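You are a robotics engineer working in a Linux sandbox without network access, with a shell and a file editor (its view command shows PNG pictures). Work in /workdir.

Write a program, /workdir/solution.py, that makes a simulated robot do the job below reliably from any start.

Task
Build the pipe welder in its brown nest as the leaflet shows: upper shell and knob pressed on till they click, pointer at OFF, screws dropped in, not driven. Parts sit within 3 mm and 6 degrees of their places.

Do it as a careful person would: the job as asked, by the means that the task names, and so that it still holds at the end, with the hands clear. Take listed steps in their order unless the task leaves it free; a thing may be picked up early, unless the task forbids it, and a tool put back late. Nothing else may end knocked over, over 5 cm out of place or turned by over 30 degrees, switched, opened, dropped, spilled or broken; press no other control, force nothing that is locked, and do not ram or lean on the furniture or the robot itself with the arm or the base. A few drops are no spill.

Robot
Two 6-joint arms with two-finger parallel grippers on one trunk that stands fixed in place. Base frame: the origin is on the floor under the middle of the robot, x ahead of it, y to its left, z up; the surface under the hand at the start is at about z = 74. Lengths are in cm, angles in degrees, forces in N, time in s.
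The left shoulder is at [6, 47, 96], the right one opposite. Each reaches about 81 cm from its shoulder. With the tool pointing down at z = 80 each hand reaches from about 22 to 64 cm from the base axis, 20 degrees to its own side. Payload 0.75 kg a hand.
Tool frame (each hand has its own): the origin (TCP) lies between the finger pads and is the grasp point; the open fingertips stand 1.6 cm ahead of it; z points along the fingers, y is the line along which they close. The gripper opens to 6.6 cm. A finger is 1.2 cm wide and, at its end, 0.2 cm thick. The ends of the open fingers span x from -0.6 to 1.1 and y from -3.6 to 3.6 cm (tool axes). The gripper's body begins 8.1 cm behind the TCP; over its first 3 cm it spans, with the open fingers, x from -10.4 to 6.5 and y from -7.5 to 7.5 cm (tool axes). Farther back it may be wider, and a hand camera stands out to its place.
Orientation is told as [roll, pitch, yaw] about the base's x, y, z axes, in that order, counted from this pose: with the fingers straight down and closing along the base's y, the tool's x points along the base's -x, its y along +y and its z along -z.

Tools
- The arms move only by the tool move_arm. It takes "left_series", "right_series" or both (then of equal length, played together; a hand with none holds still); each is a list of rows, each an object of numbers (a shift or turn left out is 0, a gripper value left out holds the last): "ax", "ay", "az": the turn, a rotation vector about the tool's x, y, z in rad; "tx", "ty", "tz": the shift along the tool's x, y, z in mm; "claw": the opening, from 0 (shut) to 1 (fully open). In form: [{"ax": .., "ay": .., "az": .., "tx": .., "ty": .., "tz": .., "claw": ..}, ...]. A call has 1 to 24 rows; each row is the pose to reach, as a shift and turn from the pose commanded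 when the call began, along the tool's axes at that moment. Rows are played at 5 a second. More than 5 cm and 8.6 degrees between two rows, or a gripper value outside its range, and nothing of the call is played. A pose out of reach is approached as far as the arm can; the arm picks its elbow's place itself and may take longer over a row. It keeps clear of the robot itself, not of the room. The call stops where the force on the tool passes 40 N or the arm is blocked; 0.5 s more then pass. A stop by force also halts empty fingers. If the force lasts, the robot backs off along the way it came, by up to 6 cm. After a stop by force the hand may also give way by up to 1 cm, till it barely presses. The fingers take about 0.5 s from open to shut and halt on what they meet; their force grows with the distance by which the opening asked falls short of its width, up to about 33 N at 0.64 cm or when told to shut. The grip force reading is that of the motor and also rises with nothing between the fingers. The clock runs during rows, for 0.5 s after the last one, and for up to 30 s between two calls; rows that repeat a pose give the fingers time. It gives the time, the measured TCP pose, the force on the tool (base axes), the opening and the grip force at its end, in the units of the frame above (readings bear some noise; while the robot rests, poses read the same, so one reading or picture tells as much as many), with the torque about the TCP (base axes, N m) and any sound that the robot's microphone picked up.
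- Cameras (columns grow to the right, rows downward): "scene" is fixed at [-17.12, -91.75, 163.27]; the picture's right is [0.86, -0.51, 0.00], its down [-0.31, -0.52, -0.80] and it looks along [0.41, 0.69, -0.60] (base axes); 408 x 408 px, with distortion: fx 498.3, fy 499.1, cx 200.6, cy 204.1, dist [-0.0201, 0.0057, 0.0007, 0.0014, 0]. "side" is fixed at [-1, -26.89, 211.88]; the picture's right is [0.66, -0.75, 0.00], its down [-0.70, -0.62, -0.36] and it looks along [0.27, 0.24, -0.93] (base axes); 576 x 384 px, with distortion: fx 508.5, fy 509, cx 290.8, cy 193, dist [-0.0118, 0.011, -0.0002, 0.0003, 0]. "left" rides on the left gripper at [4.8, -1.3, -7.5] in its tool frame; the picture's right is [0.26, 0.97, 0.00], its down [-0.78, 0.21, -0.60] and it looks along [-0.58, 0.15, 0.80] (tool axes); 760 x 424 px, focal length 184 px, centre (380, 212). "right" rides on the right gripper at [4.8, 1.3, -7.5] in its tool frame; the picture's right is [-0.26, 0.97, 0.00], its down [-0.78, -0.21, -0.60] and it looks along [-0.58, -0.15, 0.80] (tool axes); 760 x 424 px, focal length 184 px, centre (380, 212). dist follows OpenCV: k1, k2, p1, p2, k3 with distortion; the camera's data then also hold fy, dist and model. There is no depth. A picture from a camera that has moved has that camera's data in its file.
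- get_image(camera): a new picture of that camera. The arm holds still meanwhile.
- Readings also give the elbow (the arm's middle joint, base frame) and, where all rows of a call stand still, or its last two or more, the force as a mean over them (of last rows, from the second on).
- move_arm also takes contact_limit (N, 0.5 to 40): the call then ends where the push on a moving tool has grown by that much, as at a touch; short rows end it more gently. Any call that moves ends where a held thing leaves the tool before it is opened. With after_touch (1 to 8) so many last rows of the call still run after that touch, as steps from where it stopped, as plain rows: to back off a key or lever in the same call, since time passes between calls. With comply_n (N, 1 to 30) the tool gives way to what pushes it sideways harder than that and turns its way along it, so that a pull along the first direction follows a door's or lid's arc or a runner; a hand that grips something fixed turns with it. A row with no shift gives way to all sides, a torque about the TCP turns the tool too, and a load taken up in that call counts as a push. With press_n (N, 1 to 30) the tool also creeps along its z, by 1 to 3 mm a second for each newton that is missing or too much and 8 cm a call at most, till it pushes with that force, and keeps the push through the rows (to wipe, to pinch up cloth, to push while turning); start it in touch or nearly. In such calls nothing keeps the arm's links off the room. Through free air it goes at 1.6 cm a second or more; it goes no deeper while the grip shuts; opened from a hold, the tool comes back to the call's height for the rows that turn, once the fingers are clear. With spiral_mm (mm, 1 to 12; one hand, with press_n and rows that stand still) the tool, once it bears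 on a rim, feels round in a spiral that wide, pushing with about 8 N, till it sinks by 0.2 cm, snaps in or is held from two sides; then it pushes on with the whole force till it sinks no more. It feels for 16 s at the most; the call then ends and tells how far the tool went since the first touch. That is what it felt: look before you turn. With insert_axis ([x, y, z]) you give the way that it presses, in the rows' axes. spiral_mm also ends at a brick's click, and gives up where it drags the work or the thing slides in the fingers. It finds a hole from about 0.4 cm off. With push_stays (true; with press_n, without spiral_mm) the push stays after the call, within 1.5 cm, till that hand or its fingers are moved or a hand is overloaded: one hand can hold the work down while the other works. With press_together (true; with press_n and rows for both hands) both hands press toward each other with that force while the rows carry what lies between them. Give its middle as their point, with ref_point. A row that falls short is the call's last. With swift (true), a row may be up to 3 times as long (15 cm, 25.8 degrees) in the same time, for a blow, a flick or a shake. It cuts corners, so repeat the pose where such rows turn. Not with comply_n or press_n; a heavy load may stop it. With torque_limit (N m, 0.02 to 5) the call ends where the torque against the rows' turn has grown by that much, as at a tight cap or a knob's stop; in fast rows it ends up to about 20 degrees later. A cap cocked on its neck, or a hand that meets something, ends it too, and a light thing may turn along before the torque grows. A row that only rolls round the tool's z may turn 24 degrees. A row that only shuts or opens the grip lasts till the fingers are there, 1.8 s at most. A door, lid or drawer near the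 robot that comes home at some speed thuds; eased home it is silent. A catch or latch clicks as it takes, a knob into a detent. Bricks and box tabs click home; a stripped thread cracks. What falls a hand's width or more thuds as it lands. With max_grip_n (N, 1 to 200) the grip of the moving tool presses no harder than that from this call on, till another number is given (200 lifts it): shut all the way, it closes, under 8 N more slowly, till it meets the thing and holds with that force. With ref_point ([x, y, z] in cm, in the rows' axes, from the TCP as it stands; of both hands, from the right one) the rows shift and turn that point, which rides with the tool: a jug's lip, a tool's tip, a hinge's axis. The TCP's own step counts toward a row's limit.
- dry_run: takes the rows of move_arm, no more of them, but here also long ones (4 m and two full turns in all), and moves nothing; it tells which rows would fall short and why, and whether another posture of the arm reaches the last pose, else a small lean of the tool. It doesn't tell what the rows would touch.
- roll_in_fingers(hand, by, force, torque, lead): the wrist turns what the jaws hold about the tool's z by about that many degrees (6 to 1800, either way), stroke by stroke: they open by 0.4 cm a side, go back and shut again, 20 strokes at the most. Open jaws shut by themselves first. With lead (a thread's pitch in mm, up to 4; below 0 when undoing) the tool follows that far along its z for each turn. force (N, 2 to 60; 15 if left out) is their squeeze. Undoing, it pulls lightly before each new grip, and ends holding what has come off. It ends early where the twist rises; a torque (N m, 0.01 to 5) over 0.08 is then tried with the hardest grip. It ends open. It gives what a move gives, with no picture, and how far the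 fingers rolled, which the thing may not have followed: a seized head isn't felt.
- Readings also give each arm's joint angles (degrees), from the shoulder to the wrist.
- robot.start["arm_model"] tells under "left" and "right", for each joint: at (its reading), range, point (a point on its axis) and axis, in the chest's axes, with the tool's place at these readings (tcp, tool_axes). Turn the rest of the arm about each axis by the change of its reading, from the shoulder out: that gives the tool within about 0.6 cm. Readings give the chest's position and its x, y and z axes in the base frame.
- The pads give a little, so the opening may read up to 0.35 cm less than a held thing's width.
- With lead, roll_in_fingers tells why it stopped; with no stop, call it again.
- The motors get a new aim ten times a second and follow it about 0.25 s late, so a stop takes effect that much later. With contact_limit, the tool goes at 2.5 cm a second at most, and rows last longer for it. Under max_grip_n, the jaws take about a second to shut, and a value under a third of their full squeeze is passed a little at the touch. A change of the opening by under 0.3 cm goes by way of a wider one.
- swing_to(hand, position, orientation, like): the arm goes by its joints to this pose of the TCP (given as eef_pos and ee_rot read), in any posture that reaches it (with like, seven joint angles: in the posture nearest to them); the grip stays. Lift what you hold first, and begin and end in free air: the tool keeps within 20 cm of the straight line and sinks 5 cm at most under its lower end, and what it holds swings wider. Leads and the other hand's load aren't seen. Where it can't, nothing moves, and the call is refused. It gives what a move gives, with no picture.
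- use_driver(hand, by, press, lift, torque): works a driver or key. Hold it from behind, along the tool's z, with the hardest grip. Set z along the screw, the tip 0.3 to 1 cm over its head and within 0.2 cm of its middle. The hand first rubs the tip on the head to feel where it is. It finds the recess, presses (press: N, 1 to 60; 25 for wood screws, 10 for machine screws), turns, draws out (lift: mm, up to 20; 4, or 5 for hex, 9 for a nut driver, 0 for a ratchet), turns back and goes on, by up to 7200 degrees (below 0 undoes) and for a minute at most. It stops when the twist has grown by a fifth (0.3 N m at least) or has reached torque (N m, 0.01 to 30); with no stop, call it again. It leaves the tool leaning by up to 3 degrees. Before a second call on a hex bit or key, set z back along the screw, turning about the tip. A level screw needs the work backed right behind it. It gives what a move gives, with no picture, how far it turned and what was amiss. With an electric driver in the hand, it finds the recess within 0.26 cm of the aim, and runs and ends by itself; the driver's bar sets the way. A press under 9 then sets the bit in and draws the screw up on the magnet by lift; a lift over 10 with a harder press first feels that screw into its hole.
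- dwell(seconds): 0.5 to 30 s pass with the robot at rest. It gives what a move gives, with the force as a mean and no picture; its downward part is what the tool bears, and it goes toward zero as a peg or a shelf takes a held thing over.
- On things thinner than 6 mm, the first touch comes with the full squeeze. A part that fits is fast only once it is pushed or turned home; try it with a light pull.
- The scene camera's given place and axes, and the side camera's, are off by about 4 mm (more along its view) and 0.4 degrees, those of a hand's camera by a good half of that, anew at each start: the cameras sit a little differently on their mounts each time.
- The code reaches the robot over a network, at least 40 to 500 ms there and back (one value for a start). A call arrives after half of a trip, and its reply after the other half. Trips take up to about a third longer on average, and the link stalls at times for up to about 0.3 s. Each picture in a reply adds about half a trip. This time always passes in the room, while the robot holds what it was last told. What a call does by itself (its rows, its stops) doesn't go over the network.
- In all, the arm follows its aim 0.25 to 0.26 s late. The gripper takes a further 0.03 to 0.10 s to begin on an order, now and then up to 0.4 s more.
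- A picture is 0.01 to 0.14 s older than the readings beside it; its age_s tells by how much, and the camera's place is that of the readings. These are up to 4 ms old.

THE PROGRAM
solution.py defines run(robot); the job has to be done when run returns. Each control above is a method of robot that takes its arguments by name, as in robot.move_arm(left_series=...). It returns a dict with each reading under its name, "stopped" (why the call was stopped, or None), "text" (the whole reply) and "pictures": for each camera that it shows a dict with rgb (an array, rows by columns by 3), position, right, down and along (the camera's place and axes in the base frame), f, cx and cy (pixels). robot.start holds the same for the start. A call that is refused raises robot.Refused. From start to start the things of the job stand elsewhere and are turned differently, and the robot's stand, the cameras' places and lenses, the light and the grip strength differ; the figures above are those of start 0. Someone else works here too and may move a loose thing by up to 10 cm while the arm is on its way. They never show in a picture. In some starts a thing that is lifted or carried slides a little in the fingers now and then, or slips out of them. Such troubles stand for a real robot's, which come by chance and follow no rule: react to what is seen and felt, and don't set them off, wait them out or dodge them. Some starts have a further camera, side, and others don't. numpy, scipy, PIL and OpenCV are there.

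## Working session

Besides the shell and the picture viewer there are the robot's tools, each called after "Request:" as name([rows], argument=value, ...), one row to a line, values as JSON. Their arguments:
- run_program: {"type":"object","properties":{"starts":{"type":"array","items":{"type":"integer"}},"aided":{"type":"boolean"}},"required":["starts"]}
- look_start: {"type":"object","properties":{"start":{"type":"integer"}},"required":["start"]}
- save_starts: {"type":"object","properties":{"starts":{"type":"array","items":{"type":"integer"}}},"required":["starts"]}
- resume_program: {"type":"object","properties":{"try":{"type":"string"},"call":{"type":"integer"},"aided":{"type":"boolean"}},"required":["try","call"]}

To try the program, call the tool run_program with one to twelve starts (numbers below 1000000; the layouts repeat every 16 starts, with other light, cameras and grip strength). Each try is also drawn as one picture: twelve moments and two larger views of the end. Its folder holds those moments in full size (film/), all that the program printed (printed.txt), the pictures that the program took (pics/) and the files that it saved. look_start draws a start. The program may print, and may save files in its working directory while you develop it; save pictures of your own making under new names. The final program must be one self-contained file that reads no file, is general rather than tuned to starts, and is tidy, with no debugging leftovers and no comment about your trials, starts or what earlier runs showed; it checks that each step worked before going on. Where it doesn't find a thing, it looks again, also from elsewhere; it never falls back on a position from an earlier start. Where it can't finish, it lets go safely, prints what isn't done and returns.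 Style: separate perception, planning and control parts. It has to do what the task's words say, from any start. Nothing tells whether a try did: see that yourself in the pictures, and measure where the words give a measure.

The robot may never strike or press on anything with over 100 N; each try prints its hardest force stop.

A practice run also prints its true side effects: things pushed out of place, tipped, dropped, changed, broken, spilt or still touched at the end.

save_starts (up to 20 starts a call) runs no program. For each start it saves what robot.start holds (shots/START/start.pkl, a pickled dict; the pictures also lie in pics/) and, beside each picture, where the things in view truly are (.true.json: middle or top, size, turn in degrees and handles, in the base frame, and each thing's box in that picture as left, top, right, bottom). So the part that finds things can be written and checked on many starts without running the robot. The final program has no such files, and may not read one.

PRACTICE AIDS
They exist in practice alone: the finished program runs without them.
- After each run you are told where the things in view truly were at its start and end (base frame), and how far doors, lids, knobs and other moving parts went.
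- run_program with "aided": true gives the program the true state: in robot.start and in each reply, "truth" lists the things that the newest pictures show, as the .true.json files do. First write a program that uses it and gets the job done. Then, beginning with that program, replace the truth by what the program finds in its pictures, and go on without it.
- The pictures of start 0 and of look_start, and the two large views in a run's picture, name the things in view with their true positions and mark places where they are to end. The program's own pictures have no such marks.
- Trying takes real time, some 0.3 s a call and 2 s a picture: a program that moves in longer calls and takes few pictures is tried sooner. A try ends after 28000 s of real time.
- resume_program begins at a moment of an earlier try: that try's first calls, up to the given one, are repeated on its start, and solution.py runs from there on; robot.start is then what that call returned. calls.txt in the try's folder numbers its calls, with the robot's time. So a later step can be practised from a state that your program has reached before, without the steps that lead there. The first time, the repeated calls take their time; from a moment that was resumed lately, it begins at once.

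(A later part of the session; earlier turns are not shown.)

View /workdir/v/a.png

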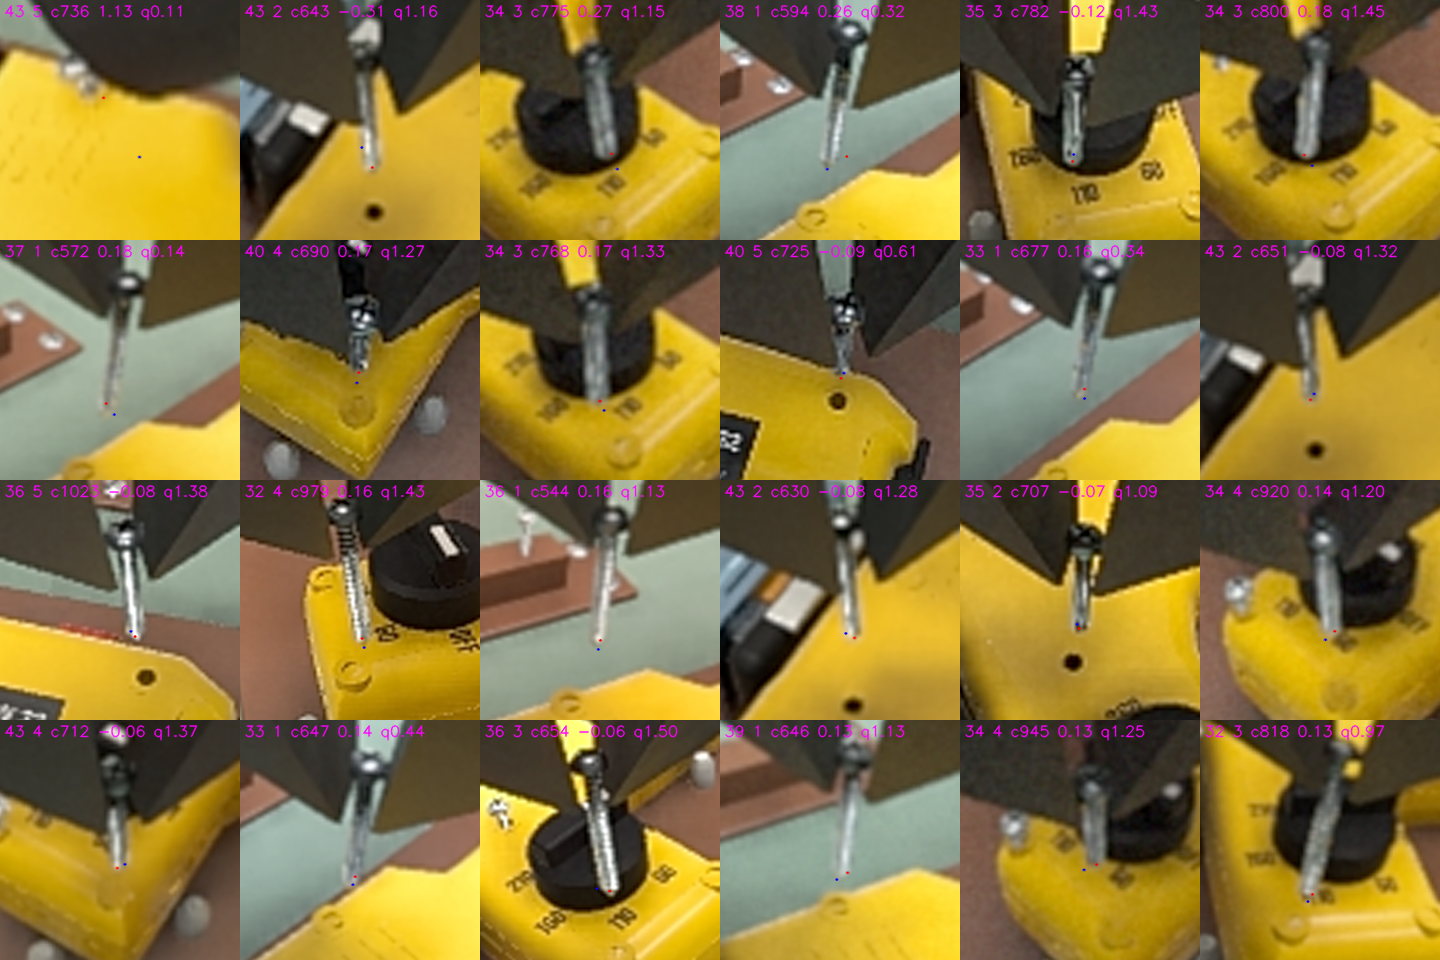

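```bash
cd /workdir; wc -l src/*; cat src/j_work.py
```

```text
   227 src/a_geometry.py
   269 src/b_shapes.py
   269 src/c_vision.py
   130 src/d_scene.py
    47 src/da_station.py
   279 src/db_evidence.py
    97 src/dc_screw.py
   132 src/e_kinematics.py
    66 src/f_eye.py
   203 src/g_arm.py
   282 src/h_plan.py
   203 src/i_look.py
   467 src/j_work.py
    14 src/k_run.py
  2685 total
# ======================================================================================
# The job: handling the parts
# ======================================================================================

SCREW_SQUEEZE = 12.0
TOUCH = 4.5
HARDEST_PRESS = 13.0
ATTEMPTS = 10


class Load:
    """A part in a hand. held is its pose in the tool's frame, goal the pose that it is to take.

    pinch: the part's point between the fingertips. twist: the turn about its axis with which it is set down.
    """

    def __init__(self, name, move, held, asked):
        self.name, self.kind, self.move, self.arm = name, KINDS[name], move, move.arm
        self.held, self.pinch, self.support = held, apply(inverse(held), TIP), 0.0
        self.goal, self.twist, self.views, self.tries, self.mishaps = move.goal, pose(), [], 0, 0
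        self.gap = self.arm.gap
        self.least_gap = asked + 0.04 if self.kind.screw else max(self.arm.gap - 0.4, self.arm.gap / 2)

    def refine(self, view, scene):
        """Finds the part's pose in the tool's frame anew, as it may have slid or turned."""
        if not self.is_held():
            raise Mishap("the %s slipped out" % self.name)
        if self.kind.screw or self.kind.stem and self.tries:
            self._refine_by_ends(view)
        elif not self.kind.stem:
            self._refine_by_edges(view, scene.backdrop([self.name], apply(view.tool, TIP)))

    def _refine_by_ends(self, view):
        if self.kind.screw and self.gap - self.arm.gap > 0.12:
            self.held = self.held @ pose((self.gap - self.arm.gap) / (2 * FINGER_TAPER) * UP)
            self.gap, self.views = self.arm.gap, []
        self.views = self.views[-1:] + [view]
        if len(self.views) == 2:
            place = view.tool @ self.held
            sight = ScrewSight(self.views, place) if self.kind.screw else StemSight(self.views, place, self.kind)
            self.held = inverse(view.tool) @ sight.pose(0.2, view.tool[:3, 1])
            note("rod", self.arm.gap, sight.head, sight.head_noise, sight.end, sight.end_noise, lean_of(self.place()), screw=sight)

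    def _refine_by_edges(self, view, others):
        """One picture hardly tells depth, so a pose leaves the last one only by turning, or by sliding one way."""
        def fit_from(pitch=0, x=0, z=0, doubts=(0.05, 3.0, 0.05)):
            start, expected = (view.tool @ shifted(pitched(held, pitch), (x, 0, z)) for held in (self.held, pinched))
            prior = belief([doubts[0], 0.03, doubts[2]], [1.2, doubts[1], 1.2], view.tool)
            return Fit([view], self.kind.shape, start, carried(prior, start[:3, 3] - apply(view.tool, TIP)), others,
                       (6, 4, 3, 2), 3.0 if self.kind.big else 2.0, expected)

        hidden, view.hidden = view.hidden, view.bare
        pinched = shifted(self.held, TIP - apply(self.held, self.pinch))
        fit = first = fit_from() if self.support else fit_from(doubts=(0.07, 2.0, 0.15))
        if fit.support < max(0.92 * self.support, 0.3):
            fits = [fit_from(pitch=pitch, doubts=(doubt, 5, doubt)) for size, doubt in ((7, 0.07), (16, 0.15), (28, 0.2))
                    for pitch in (-size, size)]
            fits += [fit_from(x=x, doubts=(0.2, 2, 0.04)) for x in (-0.4, 0.4)]
            fits += [fit_from(z=z, doubts=(0.04, 2, 0.2)) for z in (-0.3, 0.3, 0.7)]
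            other = max(fits, key=lambda found: found.support)
            fit = other if other.support > fit.support * (1.06 if self.kind.big else 1.17) + 0.02 else fit
        view.hidden = hidden
        note("held", self.name, "%.2f" % fit.support, fit.count, difference(self.held, inverse(view.tool) @ fit.place), "" if fit is first else "other %.2f" % first.support, fit=fit)
        self.held = inverse(view.tool) @ fit.place
        if fit is not first or not self.support:
            self.pinch = apply(inverse(self.held), TIP)
        self.support = max(fit.support, 0.95 * self.support)

    def is_held(self):
        return self.arm.gap > self.least_gap

    def place(self):
        return self.arm.tool @ self.held

    def miss(self):
        return apply(self.goal, self.kind.nose) - apply(self.place(), self.kind.nose)

    def height(self):
        return -self.miss()[2]

    def bearing(self):
        """The force with which the part bears on something, friction in the joints included."""
        return self.arm.force[2] + self.kind.weight

    def entered(self):
        return self.height() < self.kind.sure + 0.07

    def touched_at(self, height):
        """Corrects the part's depth before the camera by the height at which it met its seat's rim."""
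        excess = height - self.kind.entry - 0.06 * bool(self.kind.slant)
        sight = (apply(self.held, self.kind.nose) - self.arm.camera.mount[:3, 3]) * [1, 0, 1]
        if abs(excess) < 0.35 and not self.kind.big and not self.kind.screw:
            self.held = shifted(self.held, -0.6 * excess * sight / (self.arm.tool[2, :3] @ sight))
            self.pinch = apply(inverse(self.held), TIP)

    def sides(self):
        """The level directions along and across the fingers' closing; the second one flips from try to try."""
        across = unit(self.tool_at(0)[:3, 1] * [1, 1, 0])
        return across, np.cross(UP, across) * (-1) ** self.tries

    def tool_at(self, height):
        """The tool's pose that holds the part at a height over its goal."""
        return shifted(self.goal, height * UP) @ inverse(self.held)

    def lower(self, height, force, stride=0.4):
        """Goes down to a height over the goal, or till the part bears on something with a force."""
        for step in range(12):
            way = self.height() - height
            if way < 0.04 or self.bearing() > force:
                break
            self.arm.sink(min(way + 0.05, stride), 0.14)


class Worker:
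    """Picks the parts up and sets them in."""

    def __init__(self, lookout):
        self.lookout, self.scene, self.arms = lookout, lookout.scene, lookout.arms
        self.load, self.upset, self.squeeze = None, False, 15.0
        self.failed, self.tamped = [], False

    def approach(self, name, move):
        """Brings the open fingers round a part. Returns the pose that the tool should have."""
        arm, grasp, scene, kind, lookout = move.arm, move.grasp, self.scene, KINDS[name], self.lookout
        lookout.use(arm)
        scene.places[name] = move.start
        tool, judge = grasp.twisted(move.start, move.twist) @ grasp.hand, Judge(scene.relief([name]))
        gap = judge.opening(tool, grasp.gap(move.twist))
        rise = apply(move.start, kind.skin)[:, 2].max() - apply(tool, finger_points(gap))[:, 2].min()
        arm.travel(shifted(tool, (rise + 0.8) * UP), max(gap, 2.5), CRUISE)
        view = lookout.look(arm)
        doubt = 0.06 if scene.at_home(name) else 0.09 if view.placed else 0.2
        tipping = 0.7 if lean_of(move.start) < 3 else 3.0
        fit = lookout.measure(name, [view], move.start, [doubt, doubt, 0.04 * tipping], [tipping, tipping, 2.5])
        if not scene.at_home(name) and fit.support < 0.35 and lookout.shows(name, view, fit.place) < 0.1:
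            raise Mishap("the %s isn't where it was" % name)
        scene.places[name] = fit.place
        tool = arm.tool @ inverse(view.tool) @ grasp.twisted(fit.place, move.twist) @ grasp.hand
        miss = arm.home_in(tool, across=0.08 if kind.screw else 0.12, gap=gap, clear=np.clip(rise - 0.5, 0, 1))
        note("near", name, gap, miss, arm.force[2])
        if length(miss[:2]) > 0.35 or miss[2] < -0.4:
            raise Mishap("the fingers don't get round the %s" % name)
        for step in range(3 if np.ptp(apply(fit.place, kind.skin)[:, 2]) < 0.7 else 0):
            if arm.force[2] < TOUCH:
                arm.sink(0.12)
        return tool

    def pick(self, name, move):
        """Takes a part up."""
        arm, grasp, kind = move.arm, move.grasp, KINDS[name]
        tool = self.approach(name, move)
        asked = np.clip(0.48 - 0.64 * SCREW_SQUEEZE / self.squeeze, 0.08, 0.2) if kind.screw else 0.0
        arm.close(asked, grasp.width > 0.6)
        held = inverse(arm.tool) @ tool @ inverse(grasp.hand)
        held = shifted(inverse(grasp.hand), (apply(held, apply(grasp.hand, TIP)) - TIP) * [1, 0, 1])
        note("grip", name, arm.gap, arm.grip, arm.force[2])
        if not max(grasp.width - 0.45, asked + 0.05) < arm.gap < grasp.width + 0.3:
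            raise Mishap("the fingers missed the %s" % name)
        self.squeeze = max(self.squeeze, arm.grip)
        load = self.load = Load(name, move, held, asked)
        load.twist = inverse(self.target(load)) @ move.goal
        arm.rise(3.5)
        load.refine(self.lookout.look(arm, load), self.scene)

    def target(self, load):
        """The load's goal in the scene. Its own goal also allows for the arm's error."""
        return (self.scene.seat(load.name) if load.move.to_seat else load.move.goal) @ load.twist

    def is_reachable(self, load):
        """Whether the hand can bring a load to its goal, the way that it now sits in the fingers."""
        arm, tool = load.arm, load.tool_at(0)
        if not arm.chain.reaches(arm.chain.forward(arm.calibration.joints(tool)), 0.3):
            return False
        if angle_between(load.held, inverse(load.move.grasp.hand)) < 4:
            return True
        judge = Judge(self.scene.relief([load.name]))
        return judge.relief.room(apply(tool, BODY_POINTS), 0.2) > 0 and judge.fingers_room(tool, arm.gap, 0.0) > -0.5

    def carry(self, load, height):
        """Brings a load over its goal, or over one that looks alike if it has turned in the fingers."""
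        arm = load.arm
        for attempt in range(3):
            if not self.is_reachable(load):
                _, goal = Judge(self.scene.relief([load.name])).best(
                    arm, inverse(load.held), [load.goal @ twist for twist in load.kind.alike()], arm.gap, height, 0.35, 0.4)
                if goal is None:
                    break
                load.twist, load.goal = load.twist @ inverse(load.goal) @ goal, goal
            hanging = apply(arm.tool, TIP)[2] - apply(load.place(), load.kind.skin)[:, 2].min()
            arm.travel(load.tool_at(height), None, CRUISE + hanging)
            self.sight(load)
            if self.is_reachable(load):
                return
        raise Mishap("the %s has turned in the fingers" % load.name)

    def sight(self, load):
        """Measures the load and its goal in one picture."""
        view = self.lookout.look(load.arm, load)
        if load.move.to_seat and self.scene.seated:
            self.lookout.find_shell(view)
        load.refine(view, self.scene)
        load.goal = load.arm.tool @ inverse(view.tool) @ self.target(load)

    def set_down(self, load):
        """Stands a load on the bench."""
        load.arm.glide(load.tool_at(0.5), step=0.6)
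        load.lower(-0.15, 5.0)
        self.scene.places[load.name] = self.target(load) @ inverse(load.goal) @ shifted(load.place(), -load.height() * UP)
        self.let_go(load)

    def let_go(self, load):
        """Opens the fingers as far as there is room, and lifts them clear."""
        arm, width, judge = load.arm, load.move.grasp.width, Judge(self.scene.relief([load.name]))
        tool = self.target(load) @ inverse(load.goal) @ arm.tool
        top = apply(load.place(), load.kind.skin)[:, 2].max()
        arm.relax()
        self.load, gap = None, judge.widest(tool, width)
        arm.set_gap(gap)
        note("open", gap, arm.gap, arm.grip, arm.force[2])
        if arm.gap > gap + 0.05 and arm.grip > 1.5:
            gap = min(arm.gap + 0.4, FULL_GAP)
            arm.set_gap(gap)
        wider = judge.widest(shifted(tool, 0.5 * UP), width)
        if wider > gap + 0.3:
            arm.rise(0.6)
            arm.set_gap(wider)
        arm.rise(max(top - apply(arm.tool, finger_points(arm.gap))[:, 2].min() + 1.0, 1.0))

    def land(self, load):
        """Lowers a load onto its seat's rim, or past it. A part without a chamfer comes with one edge first."""
        arm, kind, landing = load.arm, load.kind, load.goal
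        along = load.sides()[1]
        if kind.slant:
            landing = nudged(landing, np.r_[0.1 * along + 0.05 * UP, np.radians(kind.slant) * np.cross(along, UP)])
        if kind.screw:
            landing = shifted(landing, along * min(0.06 * (load.tries // 2 % 4), 0.15))
        arm.home_in(shifted(landing, (kind.entry + (0.3 if kind.big else 0.25)) * UP) @ inverse(load.held),
                    apply(load.held, kind.nose), 0.06 if kind.screw else 0.08, 0.15, 3)
        load.lower(kind.sure, TOUCH, 0.19)

    def feel_round(self, load):
        """Slides a load that lightly bears on a rim to and fro, and follows it down where it gives."""
        arm, (across, along) = load.arm, load.sides()
        if load.bearing() > 6:
            arm.push(UP * min(0.035 * (load.bearing() - 4), 0.3))
        if not load.kind.slant:
            toward = unit(load.miss() * [1, 1, 0])
            arm.sweep(*[toward * reach for reach in (0.2, 0.35, 0.35, 0, 0)])
            load.lower(load.kind.sure, TOUCH - 1, 0.15)
        if not load.entered():
            miss = load.miss() * [1, 1, 0]
            middle, end = miss @ across, miss @ along - 0.24
            arm.sweep(*[across * (middle + side) + along * reach for side, reach in zip(
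                [0.3, 0.3, -0.3, -0.3] * 3, np.linspace(end + 0.42, end, 12))], miss - 0.1 * along, miss - 0.1 * UP)
            load.lower(load.kind.sure, TOUCH, 0.15)

    def try_entry(self, load):
        """Lands a load on its seat and feels for the way in. Tells whether it went in."""
        self.land(load)
        trace = [state(load)]
        rim = load.height()
        for attempt in range(0 if load.kind.screw else 2):
            before = load.height()
            if not load.entered():
                self.feel_round(load)
                trace += [state(load)]
            if load.height() > before - 0.1:
                break
        note("TRY", load.name, "IN" if load.entered() else "no", *trace)
        if load.entered():
            return True
        load.touched_at(rim)
        return False

    def is_in_hole(self, load):
        """Checks with a look that a screw goes down its hole, and not past the shell."""
        view, kind = self.lookout.look(load.arm, load), load.kind
        place, hole = view.tool @ load.held, apply(self.scene.seat(load.name), kind.entry * UP)
        sunk = hole[2] - place[2, 3]
        sight = ScrewSight([view], place, sunk)
        across, along = sight.end + sight.axes @ (apply(place, sunk * UP) - hole)
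        note("hole", across, along, sight.end_noise, sight.head, load.arm.gap, state(load), screw=sight)
        return abs(across) < 0.3 and along > -0.5 and sight.head[1] < 0.15

    def push_home(self, load):
        """Takes a load that has entered down to where it can be let go. Tells whether it got there."""
        arm, kind, heard = load.arm, load.kind, len(load.arm.sounds)
        if kind.screw:
            load.lower(kind.entry - 0.55, TOUCH, 0.22)
            if load.height() > kind.entry - 0.42 or not self.is_in_hole(load):
                return False
        elif not kind.stem:
            load.refine(self.lookout.look(arm, load), self.scene)
        note("in", state(load), lean_of(load.place()))
        if load.height() > kind.entry - 0.12 or lean_of(load.place()) > kind.slant + 4:
            return False
        load.lower(kind.drop, 7.0)
        if kind.screw and load.height() < kind.entry - 0.8:
            return True
        for wiggle in range(3):
            if load.height() > kind.drop + 0.15 and len(arm.sounds) == heard:
                miss = load.miss() * [1, 1, 0]
                arm.sweep(*[miss + [x, y, 0] for x, y in circle(0, 0, 0.2, 6)], miss)
                load.lower(kind.drop, 7.0)
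                note("wiggle", state(load))
        if load.name == "pointer knob" and load.height() < 0.35 and len(arm.sounds) == heard:
            load.lower(-0.3, 9.0)
        note("down", state(load))
        return load.height() < kind.drop + 0.25 and length(load.miss()[:2]) < 0.33

    def insert(self, load):
        """Brings a load from over its seat into it, and lets it go."""
        arm, kind = load.arm, load.kind
        while not (self.try_entry(load) and self.push_home(load)):
            load.tries += 1
            if load.tries % (6 if kind.stands else 16) == 0:
                raise Mishap("the %s doesn't go in" % load.name)
            arm.rise(max(kind.entry + 0.7 - load.height(), 0.3))
            if kind.screw or kind.stem:
                load.views = [self.lookout.look(arm, load)]
                arm.rise(1.0)
            self.sight(load)
            if not self.is_reachable(load):
                self.carry(load, kind.entry + 1.2)
        self.scene.places[load.name] = self.target(load)
        self.let_go(load)

    def is_seated(self, name, arm):
        """Checks with a look whether a part that was let go sits in its seat."""
        arm.set_gap(max(arm.gap, min(arm.gap + 1.5, 4.0)))
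        found = self.lookout.standing(name, [self.lookout.look(arm)], self.scene.places[name])
        if found is None or not found.plausible:
            return False
        self.scene.places[name] = found.place
        return self.scene.in_seat(name)

    def catches(self):
        """How many catches hold, going by the sounds."""
        return self.lookout.sounds.count("snap") - self.lookout.sounds.count("pop")

    def press(self, point, force, way):
        """Presses on a point with shut fingertips, till something clicks, a force is reached or a way is made."""
        choice = Judge(self.scene.relief()).pressing(self.arms, point + 0.3 * UP)
        if choice is None:
            return
        arm, tool = choice
        self.lookout.use(arm)
        arm.travel(shifted(tool, 1.5 * UP), 0, CRUISE)
        view, before = self.lookout.look(arm), self.catches()
        tool = arm.tool @ inverse(view.tool) @ tool
        arm.home_in(shifted(tool, 0.2 * UP), across=0.15, along=0.2, tries=2)
        for step in range(12):
            arm.sink(0.2)
            note("press", apply(arm.tool, TIP) - point, arm.force, arm.sounds)
            if arm.force[2] > force or self.catches() != before or tool[2, 3] - arm.tool[2, 3] > way + 0.3:
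                break
        arm.rise(2.5)

    def tamp(self, name):
        """Presses lightly on a part that has stuck on the way into its seat."""
        crown = KINDS[name].crown
        point = apply(self.scene.places[name], crown)
        note("TAMP", name)
        self.press(point, 7.0, point[2] - apply(self.scene.seat(name), crown)[2] + 0.3)
        self.tamped = True

    def latch(self):
        """Presses the seated parts that have a catch until each has clicked. Tells whether they all hold."""
        names = [name for name in self.scene.seated if KINDS[name].buttons]
        for name in names[::-1]:
            for button in KINDS[name].buttons:
                if self.catches() < len(names):
                    self.press(apply(self.scene.seat(name), button), HARDEST_PRESS, 1.0)
        return self.catches() >= len(names)

    def recover(self, keep=True):
        """Gets the hand clear after a mishap. What it still holds is stood on the bench, unless it would fall over."""
        load, arm = self.load, self.lookout.active
        if load is None and 0.05 < arm.gap < 6:
            arm.set_gap(arm.gap + 0.5)
        if load is not None:
            self.scene.places[load.name] = load.place()
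            load.mishaps += 1
        arm.rise(max(1.0, CRUISE - 1 - apply(arm.tool, TIP)[2]))
        if load is not None and not load.is_held():
            self.load = None
        elif load is not None and (load.kind.stands or load.mishaps > 2 or not keep):
            load.move = Planner(self.scene, [arm], load.name).put_back(load.move, load.held)
            load.goal, load.twist = load.move.goal, pose()
            arm.travel(load.tool_at(2.0), None, CRUISE + 2)
            self.set_down(load)
        self.upset = False

    def take(self, name):
        """Plans a part's next move, and picks it up."""
        move = Planner(self.scene, self.arms, name, self.failed).next_move()
        if move is None:
            raise Mishap("no hand can take the %s as it lies" % name)
        note("PLAN", name, move.arm.side, move.grasp.width, move.grasp.lean, move.twist, move.to_seat, move.cost)
        self.failed.append(move.grasp)
        self.tamped = False
        self.pick(name, move)

    def deliver(self, load):
        """Ends a load's move. Tells whether it then sits in its seat."""
        if not load.move.to_seat:
            self.carry(load, 1.5)
            self.set_down(load)
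            self.failed.pop()
            return False
        self.carry(load, load.kind.entry + 1.2)
        self.insert(load)
        return self.is_seated(load.name, load.arm)

    def advance(self, name, jammed):
        """Does what a part that is in sight needs next. Tells whether it then sits in its seat."""
        scene = self.scene
        if self.load is None:
            if scene.in_seat(name) and not jammed:
                return True
            if KINDS[name].crown and scene.over_seat(name) and not self.tamped:
                self.tamp(name)
                return False
            self.take(name)
        return self.deliver(self.load)

    def install(self, name):
        """Does one part's step of the leaflet. Tells whether that worked."""
        scene, jammed, self.failed = self.scene, False, []
        for attempt in range(ATTEMPTS):
            note("ATTEMPT", name, attempt, snapshot=(self, name))
            try:
                if self.upset:
                    self.recover()
                if name not in scene.seated:
                    if self.load is None and not self.lookout.locate(name, attempt > 0):
                        return False
                    seated, jammed = self.advance(name, jammed), False
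                    if not seated:
                        continue
                    scene.seat_part(name)
                if self.latch():
                    return True
                if KINDS[name].buttons:
                    scene.seated.remove(name)
                    jammed = True
            except Mishap as mishap:
                note("MISHAP", str(mishap))
                self.upset = True
        return False

    def withdraw(self):
        """Lets go of what is held and takes both hands away."""
        for attempt in range(4):
            try:
                if self.upset or self.load:
                    self.recover(keep=False)
                for arm in self.arms:
                    self.lookout.park(arm)
                return
            except Mishap:
                self.upset = True


def pitched(held, degrees):
    """A held part's pose after it has turned about the line between the fingertips."""
    return pose(TIP) @ turn("y", degrees) @ pose(-TIP) @ held
```

```bash
cd /workdir; cat src/dc_screw.py; cat dev/t_rod2.py
```

```text
class RodSight:
    """A thin held part in some pictures. The fingers hide most of its edges, so it is found by its two ends,
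    which stay put in the pictures while the ground moves.

    head and end tell how far its upper and lower ends lie from where they are expected, across the picture
    and up along the part. place is its expected pose in the last view.
    """

    STEP = 0.025
    HEAD = PIVOT = np.array([0.0, 0.0, 2.56])

    def __init__(self, views, place):
        self.views, self.place = views, place
        ray = unit(apply(place, self.HEAD / 2) - views[-1].eye)
        across = unit(np.cross(place[:3, 2], ray))
        self.axes = np.array([across, np.cross(ray, across)])
        self.slant = float(place[:3, 2] @ self.axes[1])
        self.head, self.end = np.zeros((2, 2))
        self.head_noise = self.end_noise = 1.0

    def _colours(self, point, offsets):
        pixels = self.views[-1].project(apply(self.place, point) + offsets @ self.axes)
        return np.array([view.colours(pixels) for view in self.views])

    def pose(self, doubt, closing):
        """The part's likeliest pose, if its tip may have swung by so much since it was last measured."""
        pivot = apply(self.place, self.PIVOT)
        information = belief(0.06, np.degrees(doubt / self.PIVOT[2])) + np.outer(*[np.r_[closing, 0, 0, 0] / 0.02] * 2)
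        pull = np.zeros(6)
        for point, offset, noise in ((self.HEAD, self.head, self.head_noise), (np.zeros(3), self.end, self.end_noise)):
            rows = np.c_[self.axes, np.cross(apply(self.place, point) - pivot, self.axes)] / noise
            information, pull = information + rows.T @ rows, pull + rows.T @ offset / noise
        return nudged(self.place @ pose(self.PIVOT), np.linalg.solve(information, pull)) @ pose(-self.PIVOT)


class ScrewSight(RodSight):
    """A held screw. It mirrors what is round it, so only its shape tells. sunk: how much of it a hole hides."""

    def __init__(self, views, place, sunk=0.0):
        super().__init__(views, place)
        self.head, contrast = self._find_head()
        self.head_noise = 0.012 / np.clip(contrast, 0.01, 0.3)
        self.end, contrast = self._find_end(sunk)
        self.end_noise = 0.004 / np.clip(contrast, 0.01, 0.12)

    def _find_head(self):
        """The head shows as a dark oval, with light above it and on both sides of the shank."""
        size = np.array([0.29, 0.29 * np.sqrt(1 - self.slant ** 2) + 0.11 * self.slant])
        rim = np.array([about_z(np.radians(angle))[:2, 0] * size for angle in (70, 90, 110, 230, 310)])
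        rises = np.arange(-0.3, 0.31, self.STEP)
        shifts = np.c_[0 * rises, rises][:, None]
        inside, outside = (np.log(self._colours(self.HEAD, shifts + rim + grow * unit(rim)).mean(3) + 25)
                           for grow in (-0.07, 0.07))
        scores = np.clip(outside - inside, -0.6, 0.6).mean((0, 2)) - 2 * rises ** 2
        return shifts[scores.argmax(), 0], float(scores.max())

    def _find_end(self, sunk):
        """The shank shows as a band that is unlike what lies to either side of it."""
        span = (self.HEAD[2] - sunk) * self.slant + self.head[1]
        rises, sides = np.arange(max(span - 0.6, 0.1), -1.0, -self.STEP), np.arange(-0.7, 0.71, self.STEP)
        middles = np.stack(np.broadcast_arrays(sides[:, None] * (1 - rises / max(span, 0.7)), rises), -1)
        left, *inner, right = (self._colours(sunk * UP, middles + [side, 0]) for side in (-0.23, -0.09, 0, 0.09, 0.23))
        between = right - left
        shares = np.clip(np.sum((inner - left) * between, -1) / (np.sum(between ** 2, -1) + 1), 0, 1)
        unlike = np.linalg.norm(inner - left - shares[..., None] * between, axis=-1)
        band = np.sqrt(unlike / (np.linalg.norm(left + right, axis=-1) / 2 + 40)).mean(0).min(0)
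        level = np.maximum(0.16, 0.62 * np.percentile(band[:, rises > 0], 40, axis=1).max())
        sums = np.cumsum(np.tanh(2.5 * (band / level - 1)) + 0.3 * (band / level - 1), 1) * self.STEP
        scores = sums - 0.4 * (rises - self.head[1]) ** 2 - 0.2 * sides[:, None] ** 2
        side, end = np.unravel_index(scores.argmax(), scores.shape)
        return middles[side, end], float(band[side, max(end - 12, 0):end + 1].mean() - band[side, end:end + 12].mean())


class StemSight(RodSight):
    """A held indicator. Its ends are where its hue stops."""

    HEAD, PIVOT = np.array([0.0, 0.0, 2.8]), np.array([0.0, 0.0, 1.95])

    def __init__(self, views, place, kind):
        super().__init__(views, place)
        extent = (apply(place, kind.shape.corners()) - apply(place, self.PIVOT)) @ self.axes[1]
        rises = np.arange(extent.min() - 1.0, extent.max() + 0.6, self.STEP)
        offsets = np.stack(np.broadcast_arrays(np.array([-0.12, 0, 0.12])[:, None], rises), -1)
        colours, channel = self._colours(self.PIVOT, offsets), int(np.argmax(kind.colours[0]))
        rest = np.delete(colours, channel, -1).max(-1) * (1.25 if channel == 0 else 1.0)
        hue = (colours[..., channel] - rest) / (colours.sum(-1) + 40)
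        hue = hue.max(1).min(0)
        own = np.median(hue[np.abs(rises) < 0.2])
        if own > 0.06:
            votes = np.clip(hue / own - 0.55, -0.25, 0.25) * self.STEP
            sums = np.cumsum(votes)
            head = rises[(sums - 0.1 * (rises - extent.max()) ** 2).argmax()] - extent.max() + 0.04
            end = rises[(sums + 0.05 * (rises - extent.min()) ** 2).argmin()] - extent.min() - 0.13
            if abs(end) > 0.2:
                self.head, self.end, self.head_noise, self.end_noise = np.array([0, head]), np.array([0, end]), 0.15, 0.08
from t_rod import *
OPP=np.array([[.25,.25,.25],[.7,-.7,0],[.45,.45,-.9]])
def find_end(S,sunk=0.0,noise=14.,side_off=.25,lum=.25,pr=.3):
    OPP[0]=lum
    span=(S.HEAD[2]-sunk)*S.slant
    rises,sides=np.arange(max(span-.6,.3),-1.0,-S.STEP),np.arange(-.7,.71,S.STEP)
    middles=np.stack(np.broadcast_arrays(sides[:,None]*(1-rises/max(span,.7)),rises),-1)
    left,*inner,right=(S._colours(sunk*UP,middles+[x,0])@OPP.T for x in (-side_off,-.06,0,.06,side_off))
    inner=np.mean(inner,0); between=right-left
    share=np.clip(np.sum((inner-left)*between,-1)/(np.sum(between**2,-1)+1),0.1,0.9)
    ground=left+share[...,None]*between
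    part=(rises>.15)&(rises<.8)
    steel=np.median(inner[:,:,part],(0,2))[:,None]
    contrast=steel-ground; c2=np.sum(contrast**2,-1); n2=noise**2+.15*np.sum(between**2,-1)
    votes=(np.clip(np.sum((inner-ground)*contrast,-1)/(c2+1),0,1)-.5)*c2/(c2+n2)*2
    votes=votes.mean(0)
    sums=np.cumsum(votes,1)*S.STEP
    scores=sums-pr*rises**2-.2*sides[:,None]**2
    k=np.unravel_index(scores.argmax(),scores.shape)
    side,end=k
    return middles[k],float(votes[side,max(end-12,0):end+1].mean()-votes[side,end:end+12].mean())
def cases():
    rng=np.random.default_rng(0); out=[]
    for s,n,d,V,place,held,tries in samples('rod'):
        if d['gap']<.3: continue
        T=true_pose(d); P=nudged(T@pose([0,0,2.56]),np.r_[rng.normal(0,.05,3),np.radians(rng.normal(0,3,2)),0])@pose([0,0,-2.56])
        S=RodSight(V,P); eye=V[-1].eye; r=unit(apply(P,S.HEAD/2)-eye); p,q=P[:3,3],T[:3,3]
        out.append((s,n,d,S,T,S.axes@(eye+(q-eye)*((p-eye)@r)/((q-eye)@r)-p)))
    return out
def show(C,E,idx):
    ims=[label(crop(C[i][3].views[-1],apply(C[i][3].place,[0,0,1.0]),1.9,240,[([C[i][3].place[:3,3]+(E[i,:2]+C[i][5])@C[i][3].axes],(255,0,0)),([C[i][4][:3,3]],(0,0,255))],.8),'%d %s c%d %.2f q%.2f'%(C[i][0],C[i][1],C[i][2]['call'],E[i,1],E[i,2])) for i in idx]
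    save(tile(ims,6))
if __name__=='__main__':
    C=cases()
    def ev(f):
        E=np.array([np.r_[e-c[5],q] for c in C for e,q in [f(c[3])]]); m=np.median(E[:,1])
        return E,'med %.3f mad %.3f  >.12: %d  >.2: %d  across>.25: %d'%(m,np.median(abs(E[:,1]-m))*1.48,(abs(E[:,1]-m)>.12).sum(),(abs(E[:,1]-m)>.2).sum(),(abs(E[:,0])>.25).sum())
    print(len(C),'old',ev(lambda S:ScrewSight._find_end(S,0))[1])
    for kw in ({},{'noise':8},{'noise':22},{'lum':.12},{'lum':.45},{'side_off':.3},{'pr':.6}): print(kw,ev(lambda S:find_end(S,**kw))[1])
    E,_=ev(find_end); show(C,E,np.argsort(-abs(E[:,1]-np.median(E[:,1])))[:24])
```

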